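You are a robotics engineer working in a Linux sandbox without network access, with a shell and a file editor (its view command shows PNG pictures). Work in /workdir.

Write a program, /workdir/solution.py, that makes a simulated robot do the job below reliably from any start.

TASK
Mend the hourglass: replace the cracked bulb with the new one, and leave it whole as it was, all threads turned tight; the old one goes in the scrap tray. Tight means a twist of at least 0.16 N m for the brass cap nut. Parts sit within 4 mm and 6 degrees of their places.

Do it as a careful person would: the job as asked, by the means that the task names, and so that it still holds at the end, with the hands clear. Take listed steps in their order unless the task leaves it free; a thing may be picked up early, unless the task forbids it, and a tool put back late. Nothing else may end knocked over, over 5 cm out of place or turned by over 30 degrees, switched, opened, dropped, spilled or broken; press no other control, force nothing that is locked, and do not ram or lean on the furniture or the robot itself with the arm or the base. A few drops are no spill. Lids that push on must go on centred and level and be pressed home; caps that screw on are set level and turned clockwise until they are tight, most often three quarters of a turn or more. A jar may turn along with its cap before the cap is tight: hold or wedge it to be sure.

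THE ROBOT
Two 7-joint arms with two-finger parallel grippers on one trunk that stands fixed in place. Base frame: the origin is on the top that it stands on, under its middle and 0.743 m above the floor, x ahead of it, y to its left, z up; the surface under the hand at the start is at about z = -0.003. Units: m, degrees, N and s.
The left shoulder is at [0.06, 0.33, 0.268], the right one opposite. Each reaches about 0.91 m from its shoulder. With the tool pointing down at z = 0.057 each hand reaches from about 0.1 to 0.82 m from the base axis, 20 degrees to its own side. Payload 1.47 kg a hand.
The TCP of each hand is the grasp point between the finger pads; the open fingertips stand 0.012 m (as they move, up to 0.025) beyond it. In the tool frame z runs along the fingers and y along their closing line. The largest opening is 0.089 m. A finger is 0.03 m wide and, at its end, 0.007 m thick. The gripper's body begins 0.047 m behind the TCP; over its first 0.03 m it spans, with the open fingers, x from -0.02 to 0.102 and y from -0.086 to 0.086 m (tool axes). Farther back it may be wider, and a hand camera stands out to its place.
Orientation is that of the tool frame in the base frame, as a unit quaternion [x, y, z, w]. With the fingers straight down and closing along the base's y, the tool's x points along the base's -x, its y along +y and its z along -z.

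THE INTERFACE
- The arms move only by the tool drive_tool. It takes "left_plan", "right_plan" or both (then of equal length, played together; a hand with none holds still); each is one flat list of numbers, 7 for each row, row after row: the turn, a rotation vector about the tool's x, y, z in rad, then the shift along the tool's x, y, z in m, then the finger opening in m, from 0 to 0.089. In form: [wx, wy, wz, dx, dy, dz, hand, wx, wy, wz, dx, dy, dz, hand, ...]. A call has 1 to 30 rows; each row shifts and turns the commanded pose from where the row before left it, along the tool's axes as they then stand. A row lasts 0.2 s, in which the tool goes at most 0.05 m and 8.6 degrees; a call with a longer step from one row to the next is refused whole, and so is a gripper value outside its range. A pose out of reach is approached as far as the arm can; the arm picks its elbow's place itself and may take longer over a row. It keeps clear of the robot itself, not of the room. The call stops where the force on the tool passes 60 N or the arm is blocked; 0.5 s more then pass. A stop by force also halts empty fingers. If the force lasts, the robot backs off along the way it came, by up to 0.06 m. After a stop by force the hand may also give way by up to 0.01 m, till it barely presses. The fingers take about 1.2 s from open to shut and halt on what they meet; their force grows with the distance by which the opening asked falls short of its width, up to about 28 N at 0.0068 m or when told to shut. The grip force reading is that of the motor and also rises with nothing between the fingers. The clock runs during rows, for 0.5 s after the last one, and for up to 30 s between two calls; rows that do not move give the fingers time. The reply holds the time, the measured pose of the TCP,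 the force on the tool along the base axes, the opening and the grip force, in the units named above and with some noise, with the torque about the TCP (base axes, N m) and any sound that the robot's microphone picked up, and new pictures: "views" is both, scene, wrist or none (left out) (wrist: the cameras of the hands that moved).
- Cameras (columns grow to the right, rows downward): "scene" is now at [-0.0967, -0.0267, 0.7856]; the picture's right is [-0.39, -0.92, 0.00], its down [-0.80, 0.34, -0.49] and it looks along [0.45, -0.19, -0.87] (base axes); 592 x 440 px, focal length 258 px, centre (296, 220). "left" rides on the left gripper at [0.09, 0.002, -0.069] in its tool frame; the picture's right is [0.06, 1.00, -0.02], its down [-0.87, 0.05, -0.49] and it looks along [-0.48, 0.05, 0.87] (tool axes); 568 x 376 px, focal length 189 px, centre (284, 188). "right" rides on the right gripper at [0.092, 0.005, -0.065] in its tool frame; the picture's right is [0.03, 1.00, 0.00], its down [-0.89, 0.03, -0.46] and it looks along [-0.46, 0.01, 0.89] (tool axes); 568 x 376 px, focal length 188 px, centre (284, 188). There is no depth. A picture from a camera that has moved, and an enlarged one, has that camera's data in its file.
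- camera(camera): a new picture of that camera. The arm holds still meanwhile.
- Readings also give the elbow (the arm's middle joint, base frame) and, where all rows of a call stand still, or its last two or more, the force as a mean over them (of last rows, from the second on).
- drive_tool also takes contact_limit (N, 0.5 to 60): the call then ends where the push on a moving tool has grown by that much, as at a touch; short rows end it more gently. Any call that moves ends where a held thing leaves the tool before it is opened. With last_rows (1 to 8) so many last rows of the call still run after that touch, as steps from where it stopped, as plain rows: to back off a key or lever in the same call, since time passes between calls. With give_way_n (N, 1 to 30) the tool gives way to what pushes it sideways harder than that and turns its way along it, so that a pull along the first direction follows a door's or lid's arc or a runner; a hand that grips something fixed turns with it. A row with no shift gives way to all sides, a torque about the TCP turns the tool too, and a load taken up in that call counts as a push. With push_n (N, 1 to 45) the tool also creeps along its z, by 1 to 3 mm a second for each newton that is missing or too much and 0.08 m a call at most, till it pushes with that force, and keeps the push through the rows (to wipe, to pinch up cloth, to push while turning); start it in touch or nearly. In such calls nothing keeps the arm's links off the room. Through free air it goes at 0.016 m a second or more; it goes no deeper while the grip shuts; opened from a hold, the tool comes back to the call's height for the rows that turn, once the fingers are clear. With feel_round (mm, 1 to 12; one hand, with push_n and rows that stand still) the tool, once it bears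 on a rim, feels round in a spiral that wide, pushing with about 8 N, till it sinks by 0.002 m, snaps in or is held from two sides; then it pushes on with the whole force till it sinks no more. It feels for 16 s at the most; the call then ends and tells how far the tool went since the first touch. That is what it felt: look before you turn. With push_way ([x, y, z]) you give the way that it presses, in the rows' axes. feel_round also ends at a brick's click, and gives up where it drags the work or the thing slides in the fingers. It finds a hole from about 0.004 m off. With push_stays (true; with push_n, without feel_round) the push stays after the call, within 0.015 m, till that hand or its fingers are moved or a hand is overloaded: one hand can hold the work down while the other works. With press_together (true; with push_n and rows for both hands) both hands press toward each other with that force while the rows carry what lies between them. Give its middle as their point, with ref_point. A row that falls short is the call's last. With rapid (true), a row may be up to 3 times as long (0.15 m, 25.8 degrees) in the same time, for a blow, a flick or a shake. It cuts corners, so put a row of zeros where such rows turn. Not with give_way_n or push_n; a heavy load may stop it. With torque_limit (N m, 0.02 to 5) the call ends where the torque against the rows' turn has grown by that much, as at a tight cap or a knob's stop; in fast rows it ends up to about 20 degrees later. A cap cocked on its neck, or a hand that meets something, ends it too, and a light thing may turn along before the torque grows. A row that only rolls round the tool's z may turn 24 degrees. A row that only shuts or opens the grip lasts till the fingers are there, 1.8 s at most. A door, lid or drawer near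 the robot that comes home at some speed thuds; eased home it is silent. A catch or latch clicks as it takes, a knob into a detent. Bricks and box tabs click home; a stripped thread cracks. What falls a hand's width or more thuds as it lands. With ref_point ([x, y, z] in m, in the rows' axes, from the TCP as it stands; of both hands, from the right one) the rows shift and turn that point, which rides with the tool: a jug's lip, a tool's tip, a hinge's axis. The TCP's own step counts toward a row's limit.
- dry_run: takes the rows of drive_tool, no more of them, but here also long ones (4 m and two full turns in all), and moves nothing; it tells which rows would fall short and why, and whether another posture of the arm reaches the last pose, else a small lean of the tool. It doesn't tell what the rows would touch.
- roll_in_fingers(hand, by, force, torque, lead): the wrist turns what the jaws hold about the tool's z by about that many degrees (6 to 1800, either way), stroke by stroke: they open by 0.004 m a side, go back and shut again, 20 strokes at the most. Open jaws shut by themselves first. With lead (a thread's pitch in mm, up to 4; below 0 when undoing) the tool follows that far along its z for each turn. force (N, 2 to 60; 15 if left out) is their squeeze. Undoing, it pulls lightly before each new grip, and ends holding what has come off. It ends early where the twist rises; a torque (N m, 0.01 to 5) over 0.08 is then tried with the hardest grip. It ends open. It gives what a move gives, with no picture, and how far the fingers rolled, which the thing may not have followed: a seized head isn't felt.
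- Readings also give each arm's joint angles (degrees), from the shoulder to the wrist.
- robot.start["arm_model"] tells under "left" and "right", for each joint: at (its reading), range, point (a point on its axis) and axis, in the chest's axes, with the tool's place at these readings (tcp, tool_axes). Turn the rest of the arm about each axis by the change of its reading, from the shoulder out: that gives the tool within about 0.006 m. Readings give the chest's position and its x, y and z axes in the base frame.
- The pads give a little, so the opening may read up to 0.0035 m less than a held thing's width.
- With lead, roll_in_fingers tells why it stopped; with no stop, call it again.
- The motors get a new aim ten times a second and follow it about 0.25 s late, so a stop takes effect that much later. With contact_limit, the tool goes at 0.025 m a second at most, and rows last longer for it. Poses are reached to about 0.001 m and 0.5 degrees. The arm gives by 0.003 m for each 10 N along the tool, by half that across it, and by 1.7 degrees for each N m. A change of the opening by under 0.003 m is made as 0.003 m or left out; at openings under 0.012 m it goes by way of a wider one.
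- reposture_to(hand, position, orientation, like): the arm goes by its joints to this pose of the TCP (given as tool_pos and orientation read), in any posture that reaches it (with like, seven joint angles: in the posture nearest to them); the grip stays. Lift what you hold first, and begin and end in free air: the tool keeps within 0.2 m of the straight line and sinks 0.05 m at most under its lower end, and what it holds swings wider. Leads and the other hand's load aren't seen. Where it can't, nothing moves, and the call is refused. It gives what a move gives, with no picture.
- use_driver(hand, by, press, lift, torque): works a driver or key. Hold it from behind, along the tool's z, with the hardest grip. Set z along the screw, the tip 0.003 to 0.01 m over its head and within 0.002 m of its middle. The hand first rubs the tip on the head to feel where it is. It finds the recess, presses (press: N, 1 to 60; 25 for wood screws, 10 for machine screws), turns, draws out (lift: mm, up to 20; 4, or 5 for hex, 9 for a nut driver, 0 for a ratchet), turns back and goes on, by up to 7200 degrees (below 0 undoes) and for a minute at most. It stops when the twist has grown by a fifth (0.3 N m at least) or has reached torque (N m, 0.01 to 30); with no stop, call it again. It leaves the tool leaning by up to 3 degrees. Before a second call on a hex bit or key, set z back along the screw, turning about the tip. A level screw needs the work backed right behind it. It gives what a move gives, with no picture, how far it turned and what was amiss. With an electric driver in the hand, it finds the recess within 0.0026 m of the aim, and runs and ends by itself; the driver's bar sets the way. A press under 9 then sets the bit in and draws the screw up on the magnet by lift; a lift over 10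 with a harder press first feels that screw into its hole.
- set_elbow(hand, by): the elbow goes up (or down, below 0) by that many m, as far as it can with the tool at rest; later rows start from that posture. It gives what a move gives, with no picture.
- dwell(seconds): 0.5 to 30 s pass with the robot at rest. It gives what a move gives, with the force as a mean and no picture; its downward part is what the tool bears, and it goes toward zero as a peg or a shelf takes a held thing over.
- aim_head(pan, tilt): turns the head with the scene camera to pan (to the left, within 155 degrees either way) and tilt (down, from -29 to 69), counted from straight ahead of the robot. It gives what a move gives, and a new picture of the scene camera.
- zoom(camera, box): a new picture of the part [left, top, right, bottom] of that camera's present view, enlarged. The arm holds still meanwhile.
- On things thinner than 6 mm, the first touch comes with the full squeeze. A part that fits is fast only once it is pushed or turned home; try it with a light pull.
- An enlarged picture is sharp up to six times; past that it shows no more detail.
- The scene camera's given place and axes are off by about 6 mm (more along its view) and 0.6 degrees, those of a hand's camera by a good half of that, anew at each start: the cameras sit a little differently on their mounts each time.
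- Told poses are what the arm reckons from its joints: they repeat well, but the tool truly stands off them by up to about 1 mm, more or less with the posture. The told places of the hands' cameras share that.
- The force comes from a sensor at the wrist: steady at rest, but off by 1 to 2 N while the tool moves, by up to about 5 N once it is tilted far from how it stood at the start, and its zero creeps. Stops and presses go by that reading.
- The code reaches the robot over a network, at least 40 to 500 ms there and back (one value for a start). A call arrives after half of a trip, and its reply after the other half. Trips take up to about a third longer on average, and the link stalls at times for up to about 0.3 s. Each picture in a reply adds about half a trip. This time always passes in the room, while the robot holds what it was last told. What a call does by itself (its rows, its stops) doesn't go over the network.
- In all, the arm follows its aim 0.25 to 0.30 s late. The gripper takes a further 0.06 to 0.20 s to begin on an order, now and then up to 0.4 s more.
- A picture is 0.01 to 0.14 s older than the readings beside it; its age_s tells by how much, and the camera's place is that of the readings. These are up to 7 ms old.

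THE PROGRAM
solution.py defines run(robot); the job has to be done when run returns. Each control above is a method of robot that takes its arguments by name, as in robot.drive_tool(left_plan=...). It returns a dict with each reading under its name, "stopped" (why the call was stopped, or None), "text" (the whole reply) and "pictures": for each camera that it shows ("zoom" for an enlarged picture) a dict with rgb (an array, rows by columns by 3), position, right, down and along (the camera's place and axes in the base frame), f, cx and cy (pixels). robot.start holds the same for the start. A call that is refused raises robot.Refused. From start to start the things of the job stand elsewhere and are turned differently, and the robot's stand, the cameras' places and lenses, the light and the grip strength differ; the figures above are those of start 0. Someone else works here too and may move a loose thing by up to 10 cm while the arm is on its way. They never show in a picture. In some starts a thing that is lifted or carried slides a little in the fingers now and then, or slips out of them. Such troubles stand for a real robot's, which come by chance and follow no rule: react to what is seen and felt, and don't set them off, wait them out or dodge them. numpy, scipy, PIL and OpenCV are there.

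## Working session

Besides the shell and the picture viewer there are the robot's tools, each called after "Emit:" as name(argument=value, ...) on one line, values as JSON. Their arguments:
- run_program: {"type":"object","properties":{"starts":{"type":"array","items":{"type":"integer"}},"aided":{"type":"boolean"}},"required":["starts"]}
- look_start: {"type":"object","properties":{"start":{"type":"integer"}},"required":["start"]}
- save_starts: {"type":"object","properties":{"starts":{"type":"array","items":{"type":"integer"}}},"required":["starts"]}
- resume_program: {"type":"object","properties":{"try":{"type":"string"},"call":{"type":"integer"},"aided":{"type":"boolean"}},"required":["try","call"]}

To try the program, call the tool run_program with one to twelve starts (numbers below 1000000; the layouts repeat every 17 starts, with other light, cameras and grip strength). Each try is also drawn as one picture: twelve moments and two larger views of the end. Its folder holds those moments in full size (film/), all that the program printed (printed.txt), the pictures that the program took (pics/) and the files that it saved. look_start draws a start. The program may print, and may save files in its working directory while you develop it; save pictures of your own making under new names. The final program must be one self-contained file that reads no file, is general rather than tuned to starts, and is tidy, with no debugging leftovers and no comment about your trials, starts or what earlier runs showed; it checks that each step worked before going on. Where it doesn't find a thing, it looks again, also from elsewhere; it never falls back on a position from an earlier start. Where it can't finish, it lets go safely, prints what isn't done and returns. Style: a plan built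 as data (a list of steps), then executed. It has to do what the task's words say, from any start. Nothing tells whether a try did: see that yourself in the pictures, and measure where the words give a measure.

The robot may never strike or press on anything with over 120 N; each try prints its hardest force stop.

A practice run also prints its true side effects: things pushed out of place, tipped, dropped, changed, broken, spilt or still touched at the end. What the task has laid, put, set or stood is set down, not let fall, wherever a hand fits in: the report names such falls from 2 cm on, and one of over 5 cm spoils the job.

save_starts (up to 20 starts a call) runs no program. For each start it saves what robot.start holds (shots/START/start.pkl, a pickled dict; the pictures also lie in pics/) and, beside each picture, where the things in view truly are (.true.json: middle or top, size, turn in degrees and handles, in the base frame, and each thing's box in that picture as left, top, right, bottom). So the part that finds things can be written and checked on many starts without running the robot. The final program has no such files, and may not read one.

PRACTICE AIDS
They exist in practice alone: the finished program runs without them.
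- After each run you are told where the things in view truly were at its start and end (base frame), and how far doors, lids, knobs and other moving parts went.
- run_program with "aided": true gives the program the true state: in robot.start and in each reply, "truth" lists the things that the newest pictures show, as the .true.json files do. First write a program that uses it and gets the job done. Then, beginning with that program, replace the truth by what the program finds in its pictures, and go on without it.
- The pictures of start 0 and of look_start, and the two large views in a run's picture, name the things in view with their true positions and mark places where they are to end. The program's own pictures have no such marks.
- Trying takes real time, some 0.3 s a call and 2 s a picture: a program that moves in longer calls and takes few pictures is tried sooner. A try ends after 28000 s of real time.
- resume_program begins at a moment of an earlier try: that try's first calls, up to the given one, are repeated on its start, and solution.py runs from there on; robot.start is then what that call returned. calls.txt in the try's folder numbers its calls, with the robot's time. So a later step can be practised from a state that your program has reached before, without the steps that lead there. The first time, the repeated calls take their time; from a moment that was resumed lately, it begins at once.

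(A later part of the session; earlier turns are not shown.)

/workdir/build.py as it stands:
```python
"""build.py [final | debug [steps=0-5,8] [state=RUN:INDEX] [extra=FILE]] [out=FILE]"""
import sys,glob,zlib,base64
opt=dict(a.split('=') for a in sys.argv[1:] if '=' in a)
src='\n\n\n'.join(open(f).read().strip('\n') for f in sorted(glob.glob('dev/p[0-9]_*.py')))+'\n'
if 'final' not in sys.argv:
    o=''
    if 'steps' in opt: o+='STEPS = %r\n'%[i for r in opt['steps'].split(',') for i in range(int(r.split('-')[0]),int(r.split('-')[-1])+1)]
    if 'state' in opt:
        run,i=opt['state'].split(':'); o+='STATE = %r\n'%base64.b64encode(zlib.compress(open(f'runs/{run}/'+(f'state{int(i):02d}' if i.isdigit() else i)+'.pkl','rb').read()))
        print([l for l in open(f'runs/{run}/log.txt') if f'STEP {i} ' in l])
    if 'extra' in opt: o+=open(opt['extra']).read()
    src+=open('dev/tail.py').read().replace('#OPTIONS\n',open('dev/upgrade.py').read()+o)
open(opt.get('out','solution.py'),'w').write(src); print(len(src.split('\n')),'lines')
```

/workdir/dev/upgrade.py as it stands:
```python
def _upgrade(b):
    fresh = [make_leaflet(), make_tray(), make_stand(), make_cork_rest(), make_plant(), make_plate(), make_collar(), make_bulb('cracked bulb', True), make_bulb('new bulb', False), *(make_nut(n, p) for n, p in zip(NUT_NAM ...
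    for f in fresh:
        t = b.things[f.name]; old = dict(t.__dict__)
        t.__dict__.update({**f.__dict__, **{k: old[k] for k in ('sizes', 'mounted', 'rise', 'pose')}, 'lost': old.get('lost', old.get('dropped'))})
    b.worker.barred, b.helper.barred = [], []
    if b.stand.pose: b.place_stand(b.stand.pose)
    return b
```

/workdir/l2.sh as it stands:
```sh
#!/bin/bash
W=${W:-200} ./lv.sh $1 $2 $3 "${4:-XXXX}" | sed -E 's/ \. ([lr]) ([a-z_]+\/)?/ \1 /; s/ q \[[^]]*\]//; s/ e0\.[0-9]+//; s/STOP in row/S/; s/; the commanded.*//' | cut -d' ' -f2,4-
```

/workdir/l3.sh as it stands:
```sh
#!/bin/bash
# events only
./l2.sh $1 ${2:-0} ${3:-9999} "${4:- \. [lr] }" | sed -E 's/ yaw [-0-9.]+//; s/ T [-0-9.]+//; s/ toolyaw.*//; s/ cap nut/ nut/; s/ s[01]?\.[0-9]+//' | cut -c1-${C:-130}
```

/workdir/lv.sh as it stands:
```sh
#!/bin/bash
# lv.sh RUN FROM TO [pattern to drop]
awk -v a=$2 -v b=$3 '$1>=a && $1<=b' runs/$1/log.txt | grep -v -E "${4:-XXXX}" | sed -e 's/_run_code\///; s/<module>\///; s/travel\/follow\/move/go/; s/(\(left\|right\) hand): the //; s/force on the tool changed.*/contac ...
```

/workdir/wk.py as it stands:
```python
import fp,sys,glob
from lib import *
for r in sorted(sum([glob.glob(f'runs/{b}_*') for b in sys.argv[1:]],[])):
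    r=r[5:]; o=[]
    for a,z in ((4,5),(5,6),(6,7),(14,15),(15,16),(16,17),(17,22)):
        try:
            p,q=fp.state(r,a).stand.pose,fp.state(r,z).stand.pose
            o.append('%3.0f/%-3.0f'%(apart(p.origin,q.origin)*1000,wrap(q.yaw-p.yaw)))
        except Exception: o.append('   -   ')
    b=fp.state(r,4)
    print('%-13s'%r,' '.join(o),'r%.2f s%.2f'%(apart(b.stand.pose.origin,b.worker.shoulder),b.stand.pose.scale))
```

Emit:
resume_program(try="026_start101", call=486, aided=true)

```text
start 101: the program ran to its end; ended at 1416 s after 261 calls; force stops 0; side effects: none; picture: runs/028_start101/film.png
truly, at the start (base frame, m): hourglass stand middle [0.235, -0.276, 0.076], turned -119.0 degrees; new bulb middle [0.41, -0.196, 0.056], turned 150.0 degrees; walnut top plate middle [0.235, -0.276, 0.158], turned -119.0 degrees; brass cap nut middle [0.279, -0.3, 0.162], turned -119.0 degrees; brass cap nut middle [0.235, -0.226, 0.162], turned -119.0 degrees; brass cap nut middle [0.193, -0.301, 0.162], turned -119.0 degrees; cracked bulb middle [0.235, -0.276, 0.075], turned -119.0 degrees; scrap top [0.293, 0.162, -0.005], turned -108.0 degrees; aloe plant middle [0.578, -0.556, 0.139], turned -96.0 degrees; cork rest middle [0.264, 0.001, -0.001], turned -107.0 degrees; leaflet middle [0.527, 0.125, 0.118], turned -101.0 degrees
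truly, at the end (base frame, m): hourglass stand middle [0.236, -0.276, 0.076], turned -120.0 degrees; new bulb middle [0.236, -0.276, 0.075], turned 92.0 degrees; walnut top plate middle [0.236, -0.277, 0.158], turned -120.0 degrees; brass cap nut middle [0.279, -0.301, 0.162], turned -108.0 degrees; brass cap nut middle [0.235, -0.227, 0.162], turned 85.0 degrees; brass cap nut middle [0.193, -0.301, 0.162], turned 9.0 degrees; cracked bulb middle [0.298, 0.171, 0.06], turned 177.0 degrees; scrap top [0.293, 0.162, -0.005], turned -108.0 degrees; leaflet middle [0.527, 0.125, 0.118], turned -101.0 degrees
T501 something is in the way of the fingers at the second cap nut
The hourglass is mended.
```

```bash
cd /workdir; python build.py debug
```

```text
2142 lines
```

Emit:
run_program(starts=[112,113,114,115,116,117,118,119,120,121,122,128], aided=false)

```text
start 112: the program ran to its end; ended at 1442 s after 608 calls; force stops 0; side effects: none; picture: runs/029_start112/film.png
truly, at the start (base frame, m): hourglass stand middle [0.321, -0.139, 0.09], turned -66.0 degrees; new bulb middle [0.258, 0.085, 0.068], turned 100.0 degrees; walnut top plate middle [0.321, -0.139, 0.182], turned -66.0 degrees; brass cap nut middle [0.371, -0.117, 0.187], turned -66.0 degrees; brass cap nut middle [0.276, -0.107, 0.187], turned -66.0 degrees; brass cap nut middle [0.315, -0.194, 0.187], turned -66.0 degrees; cracked bulb middle [0.321, -0.139, 0.089], turned -66.0 degrees; scrap top [0.297, 0.377, 0.0], turned -80.0 degrees; leaflet middle [0.519, 0.193, 0.133], turned -90.0 degrees; aloe plant middle [0.636, -0.33, 0.143], turned -91.0 degrees
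truly, at the end (base frame, m): hourglass stand middle [0.322, -0.139, 0.09], turned -67.0 degrees; new bulb middle [0.321, -0.14, 0.089], turned 115.0 degrees; cork collar middle [0.321, -0.141, 0.159], turned 130.0 degrees; walnut top plate middle [0.322, -0.139, 0.182], turned -67.0 degrees; brass cap nut middle [0.373, -0.118, 0.187], turned 142.0 degrees; brass cap nut middle [0.277, -0.106, 0.187], turned -2.0 degrees; brass cap nut middle [0.315, -0.194, 0.187], turned -34.0 degrees; cracked bulb middle [0.299, 0.375, 0.072], turned -21.0 degrees; scrap top [0.297, 0.377, 0.0], turned -80.0 degrees; leaflet middle [0.519, 0.193, 0.133], turned -90.0 degrees; scrap tray middle [0.297, 0.377, 0.012], turned -80.0 degrees; cork rest middle [0.31, 0.176, 0.004], turned -116.0 degrees
T297 the left arm fell short (out of reach)
T299 the left arm fell short (out of reach)
The hourglass is mended.

start 113: the program ran to its end; ended at 1226 s after 641 calls; force stops 0; side effects: none; picture: runs/029_start113/film.png
truly, at the start (base frame, m): hourglass stand middle [0.359, -0.049, 0.089], turned -79.0 degrees; new bulb middle [0.4, 0.176, 0.068], turned 154.0 degrees; walnut top plate middle [0.359, -0.049, 0.178], turned -79.0 degrees; brass cap nut middle [0.412, -0.039, 0.183], turned -79.0 degrees; brass cap nut middle [0.324, -0.009, 0.183], turned -79.0 degrees; brass cap nut middle [0.342, -0.1, 0.183], turned -79.0 degrees; cracked bulb middle [0.359, -0.049, 0.088], turned -79.0 degrees; scrap top [0.301, 0.346, 0.002], turned -75.0 degrees; leaflet middle [0.559, 0.285, 0.125], turned -88.0 degrees; cork rest middle [0.301, 0.167, 0.006], turned -92.0 degrees; scrap tray middle [0.301, 0.346, 0.014], turned -75.0 degrees
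truly, at the end (base frame, m): hourglass stand middle [0.359, -0.049, 0.089], turned -79.0 degrees; new bulb middle [0.359, -0.049, 0.088], turned -78.0 degrees; walnut top plate middle [0.359, -0.05, 0.178], turned -79.0 degrees; brass cap nut middle [0.411, -0.039, 0.183], turned -13.0 degrees; brass cap nut middle [0.324, -0.008, 0.183], turned 8.0 degrees; brass cap nut middle [0.341, -0.099, 0.183], turned 6.0 degrees; cracked bulb middle [0.298, 0.351, 0.072], turned -25.0 degrees; scrap top [0.301, 0.346, 0.002], turned -75.0 degrees; leaflet middle [0.559, 0.285, 0.125], turned -88.0 degrees; scrap tray middle [0.301, 0.346, 0.014], turned -75.0 degrees
The hourglass is mended.

start 114: the program ran to its end; ended at 1194 s after 554 calls; force stops 0; side effects: none; picture: runs/029_start114/film.png
truly, at the start (base frame, m): hourglass stand middle [0.21, -0.053, 0.084], turned -139.0 degrees; new bulb middle [0.395, 0.128, 0.063], turned -61.0 degrees; walnut top plate middle [0.21, -0.053, 0.171], turned -139.0 degrees; brass cap nut middle [0.244, -0.093, 0.175], turned -139.0 degrees; brass cap nut middle [0.227, -0.004, 0.175], turned -139.0 degrees; brass cap nut middle [0.159, -0.063, 0.175], turned -139.0 degrees; cracked bulb middle [0.21, -0.053, 0.083], turned -139.0 degrees; scrap top [0.292, 0.404, -0.001], turned -84.0 degrees; cork rest middle [0.298, 0.18, 0.003], turned -90.0 degrees; leaflet middle [0.626, 0.238, 0.123], turned -82.0 degrees
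truly, at the end (base frame, m): hourglass stand middle [0.208, -0.053, 0.084], turned -139.0 degrees; new bulb middle [0.209, -0.054, 0.083], turned -138.0 degrees; cork collar middle [0.209, -0.053, 0.149], turned -138.0 degrees; walnut top plate middle [0.207, -0.053, 0.171], turned -139.0 degrees; brass cap nut middle [0.242, -0.093, 0.175], turned 15.0 degrees; brass cap nut middle [0.224, -0.004, 0.175], turned -34.0 degrees; brass cap nut middle [0.157, -0.064, 0.175], turned -129.0 degrees; cracked bulb middle [0.287, 0.41, 0.067], turned -11.0 degrees; scrap top [0.292, 0.404, -0.001], turned -84.0 degrees; aloe plant middle [0.658, -0.326, 0.142], turned -90.0 degrees; scrap tray middle [0.292, 0.404, 0.01], turned -84.0 degrees; leaflet middle [0.626, 0.238, 0.123], turned -82.0 degrees; cork rest middle [0.298, 0.18, 0.003], turned -90.0 degrees
The hourglass is mended.

start 115: the program ran to its end; ended at 1114 s after 568 calls; force stops 0; side effects: none; picture: runs/029_start115/film.png
truly, at the start (base frame, m): hourglass stand middle [0.282, -0.145, 0.082], turned -146.0 degrees; new bulb middle [0.115, -0.048, 0.061], turned 4.0 degrees; walnut top plate middle [0.282, -0.145, 0.168], turned -146.0 degrees; brass cap nut middle [0.311, -0.188, 0.173], turned -146.0 degrees; brass cap nut middle [0.305, -0.098, 0.173], turned -146.0 degrees; brass cap nut middle [0.23, -0.149, 0.173], turned -146.0 degrees; cracked bulb middle [0.282, -0.145, 0.081], turned -146.0 degrees; scrap top [0.267, 0.211, -0.003], turned -108.0 degrees; leaflet middle [0.572, 0.002, 0.124], turned -82.0 degrees; cork rest middle [0.323, 0.012, 0.001], turned -117.0 degrees
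truly, at the end (base frame, m): hourglass stand middle [0.283, -0.146, 0.082], turned -146.0 degrees; new bulb middle [0.283, -0.146, 0.081], turned -38.0 degrees; cork collar middle [0.283, -0.147, 0.146], turned -144.0 degrees; walnut top plate middle [0.283, -0.146, 0.168], turned -146.0 degrees; brass cap nut middle [0.312, -0.19, 0.173], turned -99.0 degrees; brass cap nut middle [0.306, -0.1, 0.173], turned -77.0 degrees; brass cap nut middle [0.231, -0.15, 0.173], turned -81.0 degrees; cracked bulb middle [0.286, 0.206, 0.064], turned -59.0 degrees; scrap top [0.267, 0.211, -0.003], turned -108.0 degrees; aloe plant middle [0.603, -0.53, 0.14], turned -93.0 degrees; leaflet middle [0.572, 0.002, 0.124], turned -82.0 degrees; scrap tray middle [0.267, 0.211, 0.008], turned -108.0 degrees
The hourglass is mended.

start 116: the program ran to its end; ended at 1094 s after 581 calls; force stops 0; side effects: none; picture: runs/029_start116/film.png
truly, at the start (base frame, m): hourglass stand middle [0.316, 0.166, 0.079], turned -58.0 degrees; new bulb middle [0.336, 0.278, 0.059], turned -79.0 degrees; walnut top plate middle [0.316, 0.166, 0.161], turned -58.0 degrees; brass cap nut middle [0.358, 0.192, 0.165], turned -58.0 degrees; brass cap nut middle [0.273, 0.189, 0.165], turned -58.0 degrees; brass cap nut middle [0.318, 0.117, 0.165], turned -58.0 degrees; cracked bulb middle [0.316, 0.166, 0.078], turned -58.0 degrees; scrap top [0.204, 0.521, -0.001], turned -100.0 degrees; scrap tray middle [0.204, 0.521, 0.011], turned -100.0 degrees; cork rest middle [0.197, 0.331, 0.003], turned -67.0 degrees; leaflet middle [0.581, 0.314, 0.123], turned -78.0 degrees
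truly, at the end (base frame, m): hourglass stand middle [0.316, 0.166, 0.079], turned -58.0 degrees; new bulb middle [0.316, 0.165, 0.078], turned -160.0 degrees; walnut top plate middle [0.316, 0.166, 0.161], turned -58.0 degrees; brass cap nut middle [0.358, 0.192, 0.165], turned 57.0 degrees; brass cap nut middle [0.273, 0.189, 0.165], turned 38.0 degrees; brass cap nut middle [0.318, 0.117, 0.165], turned -24.0 degrees; cracked bulb middle [0.202, 0.519, 0.063], turned 138.0 degrees; scrap top [0.204, 0.521, -0.001], turned -100.0 degrees; leaflet middle [0.581, 0.314, 0.123], turned -78.0 degrees
T419 the stand is no longer where it was seen
The hourglass is mended.

start 117: the program ran to its end; ended at 1252 s after 601 calls; force stops 0; side effects: none; picture: runs/029_start117/film.png
truly, at the start (base frame, m): hourglass stand middle [0.213, -0.026, 0.09], turned -77.0 degrees; new bulb middle [0.145, 0.095, 0.067], turned -67.0 degrees; walnut top plate middle [0.213, -0.026, 0.182], turned -77.0 degrees; brass cap nut middle [0.267, -0.014, 0.186], turned -77.0 degrees; brass cap nut middle [0.176, 0.015, 0.186], turned -77.0 degrees; brass cap nut middle [0.197, -0.079, 0.186], turned -77.0 degrees; cracked bulb middle [0.213, -0.026, 0.089], turned -77.0 degrees; scrap top [0.249, 0.442, -0.001], turned -88.0 degrees; leaflet middle [0.528, 0.279, 0.129], turned -95.0 degrees; cork rest middle [0.238, 0.256, 0.004], turned -75.0 degrees; aloe plant middle [0.637, -0.253, 0.143], turned -89.0 degrees
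truly, at the end (base frame, m): hourglass stand middle [0.213, -0.029, 0.09], turned -78.0 degrees; new bulb middle [0.213, -0.029, 0.089], turned 98.0 degrees; cork collar middle [0.213, -0.029, 0.158], turned -79.0 degrees; walnut top plate middle [0.214, -0.028, 0.182], turned -77.0 degrees; brass cap nut middle [0.268, -0.017, 0.186], turned -12.0 degrees; brass cap nut middle [0.176, 0.012, 0.186], turned 10.0 degrees; brass cap nut middle [0.197, -0.082, 0.186], turned -79.0 degrees; cracked bulb middle [0.251, 0.446, 0.072], turned 0.0 degrees; scrap top [0.249, 0.442, -0.001], turned -88.0 degrees; leaflet middle [0.528, 0.279, 0.129], turned -95.0 degrees; aloe plant middle [0.637, -0.253, 0.143], turned -89.0 degrees; cork rest middle [0.238, 0.256, 0.004], turned -75.0 degrees; scrap tray middle [0.249, 0.442, 0.012], turned -88.0 degrees
The hourglass is mended.

start 118: the program ran to its end; ended at 1410 s after 710 calls; force stops 0; side effects: none; picture: runs/029_start118/film.png
truly, at the start (base frame, m): hourglass stand middle [0.235, -0.276, 0.076], turned -119.0 degrees; new bulb middle [0.41, -0.196, 0.056], turned 150.0 degrees; walnut top plate middle [0.235, -0.276, 0.158], turned -119.0 degrees; brass cap nut middle [0.279, -0.3, 0.162], turned -119.0 degrees; brass cap nut middle [0.235, -0.226, 0.162], turned -119.0 degrees; brass cap nut middle [0.193, -0.301, 0.162], turned -119.0 degrees; cracked bulb middle [0.235, -0.276, 0.075], turned -119.0 degrees; scrap top [0.293, 0.162, -0.005], turned -108.0 degrees; cork rest middle [0.264, 0.001, -0.001], turned -107.0 degrees; leaflet middle [0.527, 0.125, 0.118], turned -101.0 degrees; aloe plant middle [0.578, -0.556, 0.139], turned -96.0 degrees; scrap tray middle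 [0.293, 0.162, 0.008], turned -108.0 degrees
truly, at the end (base frame, m): hourglass stand middle [0.234, -0.277, 0.076], turned -119.0 degrees; new bulb middle [0.235, -0.277, 0.075], turned 85.0 degrees; cork collar middle [0.235, -0.277, 0.137], turned -120.0 degrees; walnut top plate middle [0.235, -0.277, 0.158], turned -120.0 degrees; brass cap nut middle [0.278, -0.301, 0.162], turned -4.0 degrees; brass cap nut middle [0.234, -0.227, 0.162], turned -1.0 degrees; brass cap nut middle [0.192, -0.302, 0.162], turned -49.0 degrees; cracked bulb middle [0.299, 0.17, 0.06], turned -64.0 degrees; scrap top [0.293, 0.162, -0.005], turned -108.0 degrees; leaflet middle [0.527, 0.125, 0.118], turned -101.0 degrees; aloe plant middle [0.578, -0.556, 0.139], turned -96.0 degrees
The hourglass is mended.

start 119: the program ran to its end; ended at 1148 s after 601 calls; force stops 0; side effects: none; picture: runs/029_start119/film.png
truly, at the start (base frame, m): hourglass stand middle [0.311, -0.408, 0.088], turned -111.0 degrees; new bulb middle [0.336, -0.179, 0.066], turned 14.0 degrees; walnut top plate middle [0.311, -0.408, 0.176], turned -111.0 degrees; brass cap nut middle [0.361, -0.427, 0.18], turned -111.0 degrees; brass cap nut middle [0.303, -0.355, 0.18], turned -111.0 degrees; brass cap nut middle [0.27, -0.441, 0.18], turned -111.0 degrees; cracked bulb middle [0.311, -0.408, 0.087], turned -111.0 degrees; scrap top [0.243, 0.127, 0.001], turned -71.0 degrees; cork rest middle [0.252, -0.048, 0.005], turned -81.0 degrees; leaflet middle [0.573, -0.045, 0.124], turned -68.0 degrees; scrap tray middle [0.243, 0.127, 0.013], turned -71.0 degrees; aloe plant middle [0.697, -0.51, 0.145], turned -84.0 degrees
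truly, at the end (base frame, m): hourglass stand middle [0.313, -0.41, 0.088], turned -111.0 degrees; new bulb middle [0.313, -0.409, 0.087], turned 24.0 degrees; walnut top plate middle [0.312, -0.409, 0.176], turned -111.0 degrees; brass cap nut middle [0.362, -0.428, 0.18], turned 53.0 degrees; brass cap nut middle [0.304, -0.357, 0.18], turned 68.0 degrees; brass cap nut middle [0.272, -0.443, 0.18], turned 53.0 degrees; cracked bulb middle [0.251, 0.146, 0.07], turned -80.0 degrees; scrap top [0.243, 0.127, 0.001], turned -71.0 degrees; drilled log middle [0.221, 0.803, 0.03], turned -84.0 degrees; cane bundle middle [0.136, 0.793, 0.029], turned -84.0 degrees
The hourglass is mended.

start 120: the program ran to its end; ended at 1472 s after 692 calls; force stops 0; side effects: none; picture: runs/029_start120/film.png
truly, at the start (base frame, m): hourglass stand middle [0.237, -0.2, 0.078], turned -133.0 degrees; new bulb middle [0.378, -0.035, 0.058], turned -2.0 degrees; walnut top plate middle [0.237, -0.2, 0.158], turned -133.0 degrees; brass cap nut middle [0.272, -0.233, 0.162], turned -133.0 degrees; brass cap nut middle [0.248, -0.153, 0.162], turned -133.0 degrees; brass cap nut middle [0.191, -0.214, 0.162], turned -133.0 degrees; cracked bulb middle [0.237, -0.2, 0.077], turned -133.0 degrees; scrap top [0.288, 0.203, -0.001], turned -109.0 degrees; aloe plant middle [0.607, -0.551, 0.143], turned -94.0 degrees; cork rest middle [0.308, -0.031, 0.003], turned -81.0 degrees; leaflet middle [0.566, -0.065, 0.12], turned -106.0 degrees
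truly, at the end (base frame, m): hourglass stand middle [0.236, -0.2, 0.078], turned -134.0 degrees; new bulb middle [0.237, -0.2, 0.077], turned 63.0 degrees; cork collar middle [0.237, -0.2, 0.138], turned -149.0 degrees; walnut top plate middle [0.237, -0.199, 0.158], turned -134.0 degrees; brass cap nut middle [0.271, -0.233, 0.162], turned -97.0 degrees; brass cap nut middle [0.248, -0.153, 0.162], turned 118.0 degrees; brass cap nut middle [0.19, -0.213, 0.162], turned 111.0 degrees; cracked bulb middle [0.286, 0.206, 0.062], turned -59.0 degrees; scrap top [0.288, 0.203, -0.001], turned -109.0 degrees; aloe plant middle [0.607, -0.551, 0.143], turned -94.0 degrees; scrap tray middle [0.288, 0.203, 0.01], turned -109.0 degrees
The hourglass is mended.

start 121: the program ran to its end; ended at 1336 s after 667 calls; force stops 0; side effects: none; picture: runs/029_start121/film.png
truly, at the start (base frame, m): hourglass stand middle [0.323, -0.112, 0.086], turned -99.0 degrees; new bulb middle [0.167, 0.083, 0.064], turned -36.0 degrees; walnut top plate middle [0.323, -0.112, 0.176], turned -99.0 degrees; brass cap nut middle [0.376, -0.121, 0.18], turned -99.0 degrees; brass cap nut middle [0.303, -0.062, 0.18], turned -99.0 degrees; brass cap nut middle [0.289, -0.155, 0.18], turned -99.0 degrees; cracked bulb middle [0.323, -0.112, 0.085], turned -99.0 degrees; scrap top [0.303, 0.28, -0.003], turned -91.0 degrees; cork rest middle [0.333, 0.101, 0.002], turned -52.0 degrees; leaflet middle [0.605, 0.085, 0.122], turned -106.0 degrees; scrap tray middle [0.303, 0.28, 0.009], turned -91.0 degrees
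truly, at the end (base frame, m): hourglass stand middle [0.322, -0.111, 0.086], turned -96.0 degrees; new bulb middle [0.323, -0.111, 0.085], turned -31.0 degrees; walnut top plate middle [0.323, -0.111, 0.176], turned -96.0 degrees; brass cap nut middle [0.376, -0.117, 0.18], turned -83.0 degrees; brass cap nut middle [0.3, -0.062, 0.18], turned -178.0 degrees; brass cap nut middle [0.291, -0.155, 0.18], turned -31.0 degrees; cracked bulb middle [0.298, 0.278, 0.068], turned -45.0 degrees; scrap top [0.303, 0.28, -0.003], turned -91.0 degrees; scrap tray middle [0.303, 0.28, 0.009], turned -91.0 degrees
T343 the left arm fell short (out of reach)
T345 the left arm fell short (out of reach)
T352 the left arm fell short (out of reach)
T354 the left arm fell short (out of reach)
T361 the left arm fell short (out of reach)
The hourglass is mended.

start 122: the program ran to its end; ended at 785 s after 384 calls; force stops 0; side effects: none; picture: runs/029_start122/film.png
truly, at the start (base frame, m): hourglass stand middle [0.332, -0.125, 0.089], turned -64.0 degrees; new bulb middle [0.234, 0.064, 0.066], turned -127.0 degrees; walnut top plate middle [0.332, -0.125, 0.182], turned -64.0 degrees; brass cap nut middle [0.383, -0.1, 0.187], turned -64.0 degrees; brass cap nut middle [0.286, -0.093, 0.187], turned -64.0 degrees; brass cap nut middle [0.328, -0.181, 0.187], turned -64.0 degrees; cracked bulb middle [0.332, -0.125, 0.088], turned -64.0 degrees; scrap top [0.269, 0.446, -0.003], turned -91.0 degrees; leaflet middle [0.578, 0.214, 0.117], turned -94.0 degrees
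truly, at the end (base frame, m): hourglass stand middle [0.332, -0.124, 0.089], turned -64.0 degrees; new bulb middle [0.332, -0.124, 0.088], turned -129.0 degrees; cork collar middle [0.333, -0.124, 0.159], turned -64.0 degrees; walnut top plate middle [0.154, -0.149, 0.01], turned -86.0 degrees; brass cap nut middle [0.35, 0.075, 0.002], turned -92.0 degrees; brass cap nut middle [0.351, 0.148, 0.002], turned 153.0 degrees; brass cap nut middle [0.485, -0.075, 0.002], turned -173.0 degrees; cracked bulb middle [0.275, 0.457, 0.071], turned -3.0 degrees; scrap top [0.269, 0.446, -0.003], turned -91.0 degrees; aloe plant middle [0.628, -0.289, 0.141], turned -91.0 degrees; leaflet middle [0.578, 0.214, 0.117], turned -94.0 degrees; cork rest middle [0.253, 0.259, 0.002], turned -71.0 degrees; scrap tray middle [0.269, 0.446, 0.01], turned -91.0 degrees
T323 the top plate is no longer where it was seen
T337 the top plate is no longer where it was seen
T348 the top plate is no longer where it was seen
T359 the top plate is no longer where it was seen
T371 the top plate is no longer where it was seen
T382 the top plate is no longer where it was seen
Could not put on the top plate, because the top plate is no longer where it was seen.
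Not done: put on the top plate; screw on the first cap nut; screw on the second cap nut; screw on the third cap nut; hold the stand; tighten the first cap nut; tighten the second cap nut; tighten the third cap nut; let go of the stand; put the hourglass back in its place; take the hands away.

start 128: the program ran to its end; ended at 1102 s after 637 calls; force stops 0; side effects: none; picture: runs/029_start128/film.png
truly, at the start (base frame, m): hourglass stand middle [0.188, -0.239, 0.076], turned -87.0 degrees; new bulb middle [0.323, -0.168, 0.056], turned -95.0 degrees; walnut top plate middle [0.188, -0.239, 0.158], turned -87.0 degrees; brass cap nut middle [0.238, -0.236, 0.162], turned -87.0 degrees; brass cap nut middle [0.161, -0.197, 0.162], turned -87.0 degrees; brass cap nut middle [0.166, -0.283, 0.162], turned -87.0 degrees; cracked bulb middle [0.188, -0.239, 0.075], turned -87.0 degrees; scrap top [0.264, 0.217, -0.004], turned -99.0 degrees; cork rest middle [0.319, -0.025, -0.001], turned -134.0 degrees; leaflet middle [0.609, 0.073, 0.12], turned -108.0 degrees; aloe plant middle [0.649, -0.503, 0.139], turned -89.0 degrees
truly, at the end (base frame, m): hourglass stand middle [0.18, -0.122, 0.076], turned -54.0 degrees; new bulb middle [0.18, -0.122, 0.075], turned -68.0 degrees; cork collar middle [0.18, -0.122, 0.138], turned -54.0 degrees; walnut top plate middle [0.439, 0.27, 0.007], turned 62.0 degrees; brass cap nut middle [0.216, 0.045, -0.001], turned 46.0 degrees; brass cap nut middle [0.396, 0.165, -0.001], turned 150.0 degrees; cracked bulb middle [0.262, 0.218, 0.06], turned -59.0 degrees; scrap top [0.264, 0.217, -0.004], turned -99.0 degrees; scrap tray middle [0.264, 0.217, 0.008], turned -99.0 degrees; slotted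 nest block middle [0.131, 0.846, 0.022], turned -89.0 degrees; cane bundle middle [0.216, 0.848, 0.024], turned -89.0 degrees; aloe plant middle [0.649, -0.503, 0.139], turned -89.0 degrees; drilled log middle [0.301, 0.849, 0.025], turned -89.0 degrees
596 the left arm fell short (out of reach)
T597 the left arm fell short (out of reach)
T598 the left arm fell short (out of reach)
T599 the left arm fell short (out of reach)
T600 the left arm fell short (out of reach)
T600 the top plate is nowhere to be seen
T601 the left arm fell short (out of reach)
T602 the left arm fell short (out of reach)
T603 the left arm fell short (out of reach)
T604 the left arm fell short (out of reach)
T605 the left arm fell short (out of reach)
T606 the left arm fell short (out of reach)
T607 the left arm fell short (out of reach)
T608 the left arm fell short (out of reach)
T609 the left arm fell short (out of reach)
T610 the left arm fell short (out of reach)
T611 the left arm fell short (out of reach)
T612 the left arm fell short (out of reach)
T612 the top plate is nowhere to be seen
Could not put on the top plate, because the top plate is nowhere to be seen.
T613 the left arm fell short (out of reach)
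T614 the left arm fell short (out of reach)
T615 the left arm fell short (out of reach)
T616 the left arm fell short (out of reach)
T617 the left arm fell short (out of reach)
T618 the left arm fell short (out of reach)
T619 the left arm fell short (out of reach)
T620 the left arm fell short (out of reach)
T621 the left arm fell short (out of reach)
T621 there is no clear way for the hand
T622 the left arm fell short (out of reach)
T623 the left arm fell short (out of reach)
T624 the left arm fell short (out of reach)
T625 the left arm fell short (out of reach)
T625 there is no clear way for the hand
T626 the left arm fell short (out of reach)
T627 the left arm fell short (out of reach)
T628 the left arm fell short (out of reach)
T629 the left arm fell short (out of reach)
T629 there is no clear way for the hand
T630 the left arm fell short (out of reach)
T631 the left arm fell short (out of reach)
T632 the left arm fell short (out of reach)
T633 the left arm fell short (out of reach)
T633 there is no clear way for the hand
T634 the left arm fell short (out of reach)
T635 the left arm fell short (out of reach)
T636 the left arm fell short (out of reach)
T637 the left arm fell short (out of reach)
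T637 there is no clear way for the hand
Not done: put on the top plate; screw on the first cap nut; screw on the second cap nut; screw on the third cap nut; hold the stand; tighten the first cap nut; tighten the second cap nut; tighten the third cap nut; let go of the stand; put the hourglass back in its place; take the hands away.
```

```bash
cd /workdir; ./l2.sh 029_start122 312 338 | cut -c1-140; python fp.py 029_start122 315 325 cols=3 w=420
```

```text
312 l go 13 [ .1577 -.1541 .1074] tw128 F [-.1,0.0,0.7] T .0 w .0876
313 fit match top plate .24 [ .154 -.1473 -.0012] y-114.0 t0.0 s1.000 moved [-3.9 6.4 -1.1] 
313 examine top plate False .35 [ .1579 -.1537 -.0001] t8 h-68 
313 sight top plate .44 [ .1489 -.15 -.0072] t0
314 l go 3 [ .1488 -.1505 .0999] tw120 F [.0,-.1,0.5] T .01 w .0876
316 l go 13 [ .1483 -.1506 .0998] tw-64 F [-.2,-.2,0.7] T .0 w .0876
318 l go 2 [ .149 -.1523 .1123] tw-64 F [-.1,-.2,0.3] T .0 w .0876
320 l go 13 [ .1492 -.1527 .1125] tw120 F [.0,-.3,0.5] T .0 w .0876
321 fit match top plate .39 [ .1494 -.1525 .0063] y3.6 t0.0 s1.000 moved [-. -.3 .9] 
321 examine top plate True .41 [ .1494 -.1525 .0054] t0 h-49 
322 l go 11 [ .1491 -.1529 .0695] tw-0 F [.0,-.3,0.4] T .01 w .0372
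323 fit match top plate .43 [ .1559 -.1571 .0054] y3.2 t0.0 s1.000 moved [ 6.5 -4.7 . ] 
323 TROUBLE the top plate is no longer where it was seen
324 l follow/move 6 [ .1488 -.1536 .2695] tw-0 F [.0,-.2,-.1] T .0 w .0372
325 l go 8 [ .3334 -.1245 .259 ] tw-88 F [.0,-.3,0.3] T .01 w .0504
327 l go 10 [ .3337 -.1245 .2587] tw88 F [-.1,-.2,0.4] T .0 w .0504
328 fit match stand .52 [ .3332 -.1238 -.0077] y25.7 t0.0 s1.080 moved [-.2 -. -.5] 
329 l go 9 [ .1489 -.1526 .1122] tw120 F [-.3,-.3,0.9] T .01 w .0504
331 l go 13 [ .1492 -.1526 .112 ] tw-64 F [.2,-.4,0.6] T .01 w .0504
332 fit match top plate .41 [ .1594 -.1442 .0058] y3.6 t0.0 s1.000 moved [10. 8.3 .4] 
333 l go 7 [ .1588 -.1448 .0695] tw24 F [-.2,-.2,0.4] T .01 w .0372
334 l settle/move 1 [ .1589 -.1448 .0692] tw24 F [-.3,-.1,0.7] T .01 w .0372
335 l settle/move 1 [ .1601 -.1438 .0694] tw24 F [-.2,-.1,0.6] T .01 w .0372
336 l settle/move 1 [ .16 -.1439 .0694] tw24 F [-.2,-.1,0.6] T .0 w .0372
337 fit match top plate .35 [ .1612 -.1534 .0054] y3.5 t0.0 s1.000 moved [ 1.8 -9.2 . ] 
337 TROUBLE the top plate is no longer where it was seen
338 l follow/move 6 [ .1594 -.1437 .2697] tw24 F [.1,-.1,0.5] T .0 w .0372
5
```

View /workdir/v/f.png

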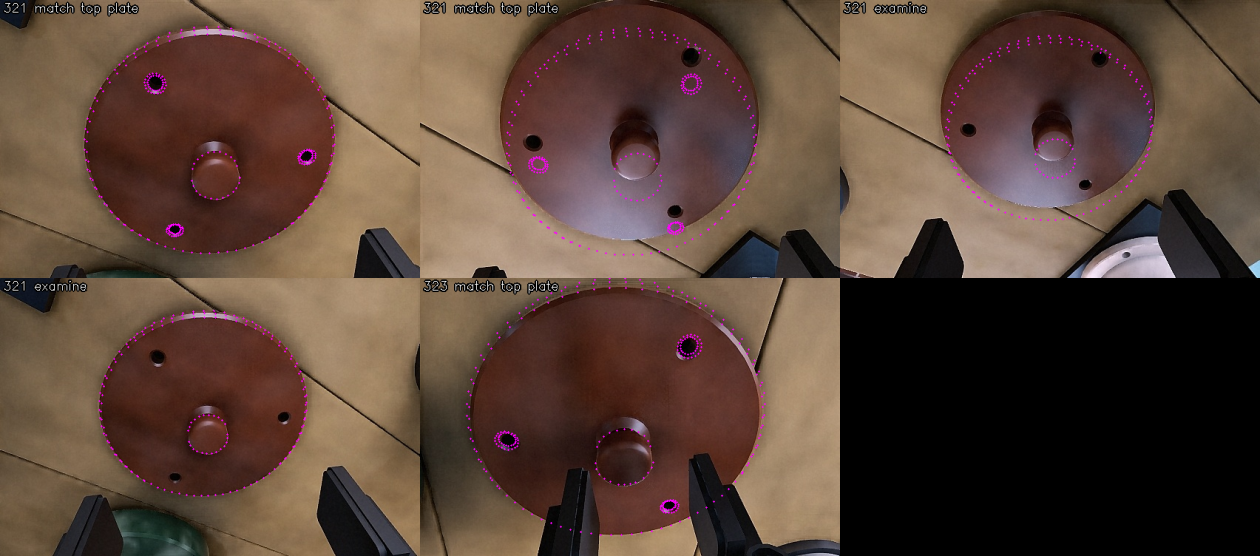

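```bash
cd /workdir && cat > l4.sh <<'E'
#!/bin/bash
awk -v a=$2 -v b=$3 '$1>=a && $1<=b' runs/$1/log.txt | sed -E 's/ F \[[^]]*\]//; s/ T [-0-9.]+//; s/; the commanded.*//; s/ w 0\.[0-9]+//; s/left hand out of reach, approached as far as the arm can//; s/ +/ /g; s/travel\/follow\/move/go/' | cut -d' ' -f2,4- | cut -c1-${C:-170}
E
chmod +x l4.sh; n=$(grep -m1 TROUBLE runs/029_start128/log.txt | awk '{print $1}'); ./l4.sh 029_start128 $((n-10)) $((n+6)); echo; ./l4.sh 029_start112 292 300; echo; ./l4.sh 029_start121 338 346
```

```text
520 . l go 9 [0.2757 0.2478 0.1697] tw152 e0.50 q [10, -50, 10, 165, 9, 64, 145]
521 examine top plate False 0.17 [0.2716 0.2357 0.0289] t14 h37 
522 . l rise/follow/move 3 [0.2755 0.2479 0.25 ] tw152 e0.49 q [10, -52, 8, 154, 7, 78, 145]
523 . l go 17 [0.1257 0.6452 0.2901] tw42 e0.48 q [-12, -51, -46, 132, -34, 89, 76]
525 . l straighten/straighten/reposture 0 [0.1243 0.6445 0.2914] tw41 e0.55 q [-80, -31, 1, 135, 0, 76, 41]
526 . l go 10 [0.2908 0.5513 0.2915] tw-43 e0.55 q [-44, -31, 0, 135, 0, 76, -44]
527 sight top plate 0.20 [ 0.132 0.616 -0.0087] t0
527 sight top plate 0.26 [0.0271 0.4883 0.0054] t12
528 . l go 14 [0.0314 0.4894 0.1118] tw-47 e0.38 q [-77, -77, -32, 181, -32, 76, -24]
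530 . l rise/follow/move 5 [0.0313 0.4897 0.1123] tw-47 e0.38 q [-77, -77, -32, 181, -32, 76, -24]
530 TEXT [": row 1 (row 1: the arm would meet the robot's body; short by 0.033 m and 0.0 degrees)"]
530 TROUBLE the left arm fell short (out of reach)
531 . l rise/follow/move 5 [0.0313 0.4896 0.1123] tw-47 e0.38 q [-77, -77, -32, 181, -32, 76, -24]
531 TEXT [": row 1 (row 1: the arm would meet the robot's body; short by 0.033 m and 0.0 degrees)"]
531 TROUBLE the left arm fell short (out of reach)
532 . l rise/follow/move 5 [0.0313 0.4896 0.1123] tw-47 e0.38 q [-77, -77, -32, 181, -32, 76, -24]
532 TEXT [": row 1 (row 1: the arm would meet the robot's body; short by 0.033 m and 0.0 degrees)"]
532 TROUBLE the left arm fell short (out of reach)
533 . l go 6 [0.0298 0.4909 0.1126] tw48 e0.38 q [-78, -76, -31, 181, -31, 75, 71]
534 examine top plate False 0.15 [ 0.0221 0.4876 -0.0083] t11 h152 
534 sight top plate 0.25 [ 0.006 0.616 -0.0087] t0
535 . l rise/follow/move 5 [0.0295 0.4912 0.2745] tw48 e0.41 q [-68, -72, -17, 154, -16, 97, 73]
536 . l go 15 [0.0062 0.6162 0.0973] tw88 e0.56 q [-77, -24, -26, 162, -15, 41, 99]

293 . l go 10 [ 0.3214 -0.1375 0.2603] tw-96 e0.55 q [59, 11, 2, 98, 0, 71, -96]
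294 fit match new bulb 0.86 [ 0.3208 -0.1388 0.0186] y25.3 t0.0 s1.066 moved [-0.2 -1. 0.3] 
295 . l go 11 [ 0.154 -0.1661 0.0821] tw-136 e0.53 q [74, 18, 6, 120, -3, 42, -134]
297 . l go 23 [ 0.1537 -0.1655 0.2265] tw40 e0.55 q [84, 6, -4, 110, 0, 64, 40]
297 TEXT [': row 20 (row 20: the arm would meet the other arm; short by 0.036 m and 0.0 degrees)']
297 TROUBLE the left arm fell short (out of reach)
298 fit match cork collar 0.85 [ 0.1531 -0.1655 -0.0037] y-11.2 t0.0 s1.066 moved [-1.2 -0. 0.4] 
299 . l go 8 [ 0.1542 -0.1656 0.2264] tw40 e0.55 q [84, 6, -4, 109, 1, 64, 39]
299 TEXT [': row 1 (row 1: the arm would meet the other arm; short by 0.001 m and 8.0 degrees)']
299 TROUBLE the left arm fell short (out of reach)
300 . l rise/follow/move 2 [ 0.1541 -0.1655 0.27 ] tw39 e0.56 q [83, 5, -4, 104, 0, 71, 39]

338 fit match stand 0.54 [ 0.323 -0.1114 -0.0073] y-9.1 t0.0 s1.042 moved [-0. -0.3 -0.5] 
339 . l go 8 [ 0.1536 -0.1492 0.1613] tw-96 e0.55 q [44, 10, 36, 119, -7, 54, -91]
341 . l rise/follow/move 3 [ 0.1533 -0.148 0.2751] tw-96 e0.56 q [42, 2, 37, 107, -2, 71, -95]
342 . l straighten/straighten/reposture 0 [ 0.1543 -0.1494 0.2742] tw-96 e0.56 q [63, 2, 16, 107, -1, 71, -96]
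343 . l go 14 [ 0.1546 -0.149 0.2985] tw-72 e0.56 q [63, 2, 16, 104, 0, 75, -72]
343 TEXT [': row 3 (row 3: the arm would meet the other arm; short by 0.0 m and 5.0 degrees)']
343 TROUBLE the left arm fell short (out of reach)
344 fit match top plate 0.63 [ 0.1558 -0.1491 -0.0077] y-28.8 t0.0 s1.042 moved [ 1.3 0.6 -0.9] 
345 . l go 12 [ 0.1538 -0.1489 0.2984] tw-72 e0.56 q [63, 2, 16, 104, 0, 75, -72]
345 TEXT [': row 1 (row 1: the arm would meet the other arm; short by 0.001 m and 8.0 degrees)']
345 TROUBLE the left arm fell short (out of reach)
346 . l go 7 [ 0.3233 -0.1122 0.254 ] tw-88 e0.55 q [51, 8, 9, 103, -1, 69, -87]
```

```bash
cd /workdir && grep "top plate" runs/029_start122/log.txt | grep -v "TROUBLE" | head -14 | cut -c1-140; echo; ./l3.sh 029_start128 | grep "top plate" | head -20; n=$(grep -m1 "STEP 13" runs/029_start128/log.txt | awk '{print $1}'); ./l4.sh 029_start128 $n $((n+12)); sed -n '/^def search/,/^def fit/p' dev/p3_vision.py; sed -n '/^class Pose/,$p' dev/p1_geometry.py
```

```text
 150  342.9 STEP 7 take off the top plate real 456
 160  358.4 fit pick top plate 0.61 [ 0.3337 -0.1239  0.1645] y25.5 t0.0 s1.080 moved [ 0.3 -0.   0. ] 
 167  372.0 fit slide top plate 0.46 [ 0.1547 -0.1496 -0.0057] y4.0 t1.7 s1.080 moved [-0.2  0.5 -2.7] 
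 282  604.3 STEP 13 put on the top plate real 693
 290  616.7 fit match top plate 0.22 [ 0.1509 -0.1456 -0.0061] y1.5 t0.0 s1.000 moved [-4.   4.4  1.1] 
 297  627.3 sight top plate 0.55 [ 0.1593 -0.1409  0.0069] t12
 305  640.2 fit match top plate 0.29 [ 0.1578 -0.1456  0.0032] y-116.1 t0.0 s1.000 moved [6.5 6.2 2.5] 
 305  640.2 examine top plate False 0.34 [ 0.1513 -0.1518  0.0008] t7 h-139 
 305  640.2 sight top plate 0.51 [ 0.1696 -0.15    0.0069] t12
 313  655.4 fit match top plate 0.24 [ 0.154  -0.1473 -0.0012] y-114.0 t0.0 s1.000 moved [-3.9  6.4 -1.1] 
 313  655.4 examine top plate False 0.35 [ 0.1579 -0.1537 -0.0001] t8 h-68 
 313  655.4 sight top plate 0.44 [ 0.1489 -0.15   -0.0072] t0
 321  670.2 fit match top plate 0.39 [ 0.1494 -0.1525  0.0063] y3.6 t0.0 s1.000 moved [-0.  -0.3  0.9] 
 321  670.2 examine top plate True 0.41 [ 0.1494 -0.1525  0.0054] t0 h-49 

214 STEP 7 take off the top plate real 690
224 fit pick top plate .63 [ .1787 -.1214 .143 ] y35.9 t0.0 moved [-.6 . . ] 
231 fit slide top plate .62 [ .4391 .2698 -.0075] y151.8 t0.5 moved [-.1 -.1 -1.1] 
346 STEP 13 put on the top plate real 901
354 fit match top plate .28 [ .4422 .2711 -.0096] y155.4 t0.0 moved [ 3. 1.2 -.9] 
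359 sight top plate .73 [ .4392 .2699 -.0087] t0
367 fit match top plate .31 [ .4402 .2693 -.012 ] y30.5 t0.0 moved [ .4 -2. 1.1] 
367 examine top plate False .48 [ .4399 .2713 -.0131] t2 h69 
367 sight top plate .41 [.4479 .2819 .0054] t12
375 fit match top plate .32 [ .4398 .2722 -.0151] y31.5 t0.0 moved [ . 1.1 -1.4] 
375 examine top plate False .54 [ .4397 .2711 -.0137] t2 h86 
375 sight top plate .39 [.4306 .2579 .0054] t12
383 fit match top plate .31 [ .4405 .2693 -.012 ] y34.2 t0.0 moved [-.2 .1 .7] 
383 examine top plate False .46 [ .4406 .2691 -.0127] t2 h-32 
383 sight top plate .35 [.3012 .2366 .0422] t12
387 examine top plate False .16 [.2938 .2469 .0332] t12 h-17 
394 sight top plate .36 [.4511 .2623 .0054] t12
402 fit match top plate .29 [ .4397 .2691 -.0128] y34.7 t0.0 moved [-.3 -2. .3] 
402 examine top plate False .47 [ .4399 .2712 -.0131] t2 h81 
402 sight top plate .36 [.292 .252 .0281] t0
346 fit match cork collar 0.87 [ 0.1799 -0.1223 0.1325] y35.8 t0.0 s0.954 moved [ 0.4 -0.3 0.5] 
346 STEP 13 put on the top plate real 901
347 . l go 2 [ 0.1786 -0.1216 0.2354] tw-88 e0.56 q [51, -1, 24, 117, 0, 64, -88]
349 . l go 10 [ 0.1786 -0.1214 0.235 ] tw88 e0.56 q [48, -1, 27, 117, 0, 64, 88]
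350 fit match stand 0.51 [ 0.1794 -0.1218 -0.009 ] y35.8 t0.0 s0.954 moved [-0.1 0.2 -0.3] 
351 . l go 18 [0.4374 0.2709 0.0979] tw88 e0.56 q [18, -4, -10, 145, -1, 39, 89]
353 . l go 10 [0.4393 0.2699 0.0981] tw-96 e0.56 q [24, -4, -15, 145, -1, 39, -95]
354 fit match top plate 0.28 [ 0.4422 0.2711 -0.0096] y155.4 t0.0 s1.000 moved [ 3. 1.2 -0.9] 
355 . l rise/follow/move 4 [0.4385 0.2703 0.2504] tw-96 e0.56 q [28, -18, -17, 131, -6, 66, -91]
356 . l go 5 [0.41 0.1642 0.2921] tw-80 e0.56 q [33, -18, -6, 125, -2, 73, -78]
358 . l go 12 [0.4937 0.3659 0.2913] tw55 e0.57 q [7, -9, -11, 116, -2, 72, 57]
def search(views, outline, pose, origins, step, turns=(0.0,), sizes=(1.0,), colours=()):
    """The pose, at one of the origins, in which an outline matches best, and how well.

    Colours are pairs of a colour and the points of the thing that should show it.
    """
    best, best_score = pose, 0.0
    for turn, size in product(turns, sizes):
        trial = Pose(pose.origin, turned(turn * UP) @ pose.axes, size * pose.scale)
        shares = np.ones(len(origins))
        for colour, points in colours:
            shares *= colour_shares(views, colour, trial.point(points) + (origins - pose.origin)[:, None])
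        if not shares.any():
            continue
        likely = np.flatnonzero(shares > 0.3 * shares.max())
        scores = shares[likely] * edge_scores(views, outline, trial, origins[likely], step)
        if scores.max() > best_score:
            best, best_score = Pose(origins[likely[scores.argmax()]], trial.axes, trial.scale), scores.max()
    return best, best_score


def nearest_edges(view, outline, pose, spread):
    """The shown bits of an outline, each with the picture's edge near it, its normal and a weight."""
    pixels, normals, shown = trace(view, outline, pose)
    shown &= view.read(view.clear, pixels)[1]
    pixels, normals = pixels[shown], normals[shown]
    if not shown.any():
        return outline[shown, POINT], pixels, normals, np.zeros(0)
    offsets = np.arange(-np.ceil(2.5 * spread) - 1, np.ceil(2.5 * spread) + 1.5)
    lines = (pixels[:, None] + offsets[:, None] * normals[:, None]).astype(np.float32)
    tensor = cv2.remap(view.tensor(max(1.0, spread / 4)), lines[..., 0], lines[..., 1], cv2.INTER_LINEAR)
    across, likeness = edge_power(tensor, normals[:, None])
    before, here, after = np.sqrt([across[:, :-2], across[:, 1:-1], across[:, 2:]])
    likeness = likeness[:, 1:-1] * ((here > before) & (here >= after))
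    merit = likeness * here ** 0.3 * np.exp(-0.5 * (offsets[1:-1] / spread) ** 2)
    pick = np.arange(len(pixels)), merit.argmax(1)
    bend = np.minimum(before[pick] - 2 * here[pick] + after[pick], -1e-6)
    offset = offsets[1:-1][pick[1]] + np.clip(0.5 * (before[pick] - after[pick]) / bend, -0.5, 0.5)
    return outline[shown, POINT], pixels + offset[:, None] * normals, normals, likeness[pick]


def fit(views, outline, pose, xy=3 * MM, z=0.0, tilt=0.0, yaw=0.0, scale=0.0, mount=(0.0,) * 6,
class Pose:
    """Where a thing is: the middle of its foot, its axes and its size against the nominal one."""
    origin: np.ndarray
    axes: np.ndarray
    scale: float = 1.0

    @property
    def yaw(self):
        return heading(self.axes[:, 0])

    @property
    def tilt(self):
        return float(np.degrees(np.arccos(np.clip(self.axes[2, 2], -1, 1))))

    def point(self, local):
        return self.origin + self.scale * np.asarray(local) @ self.axes.T

    def shifted(self, local):
        return Pose(self.point(local), self.axes, self.scale)

    def carrying(self, local):
        return Pose(self.point(local.origin), self.axes @ local.axes, local.scale)

    def seen_from(self, frame):
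        return Pose((self.origin - frame.origin) @ frame.axes, frame.axes.T @ self.axes, self.scale)

    def upright(self, height):
        return Pose(at_height(self.origin, height), turned(self.yaw * UP), self.scale)
```

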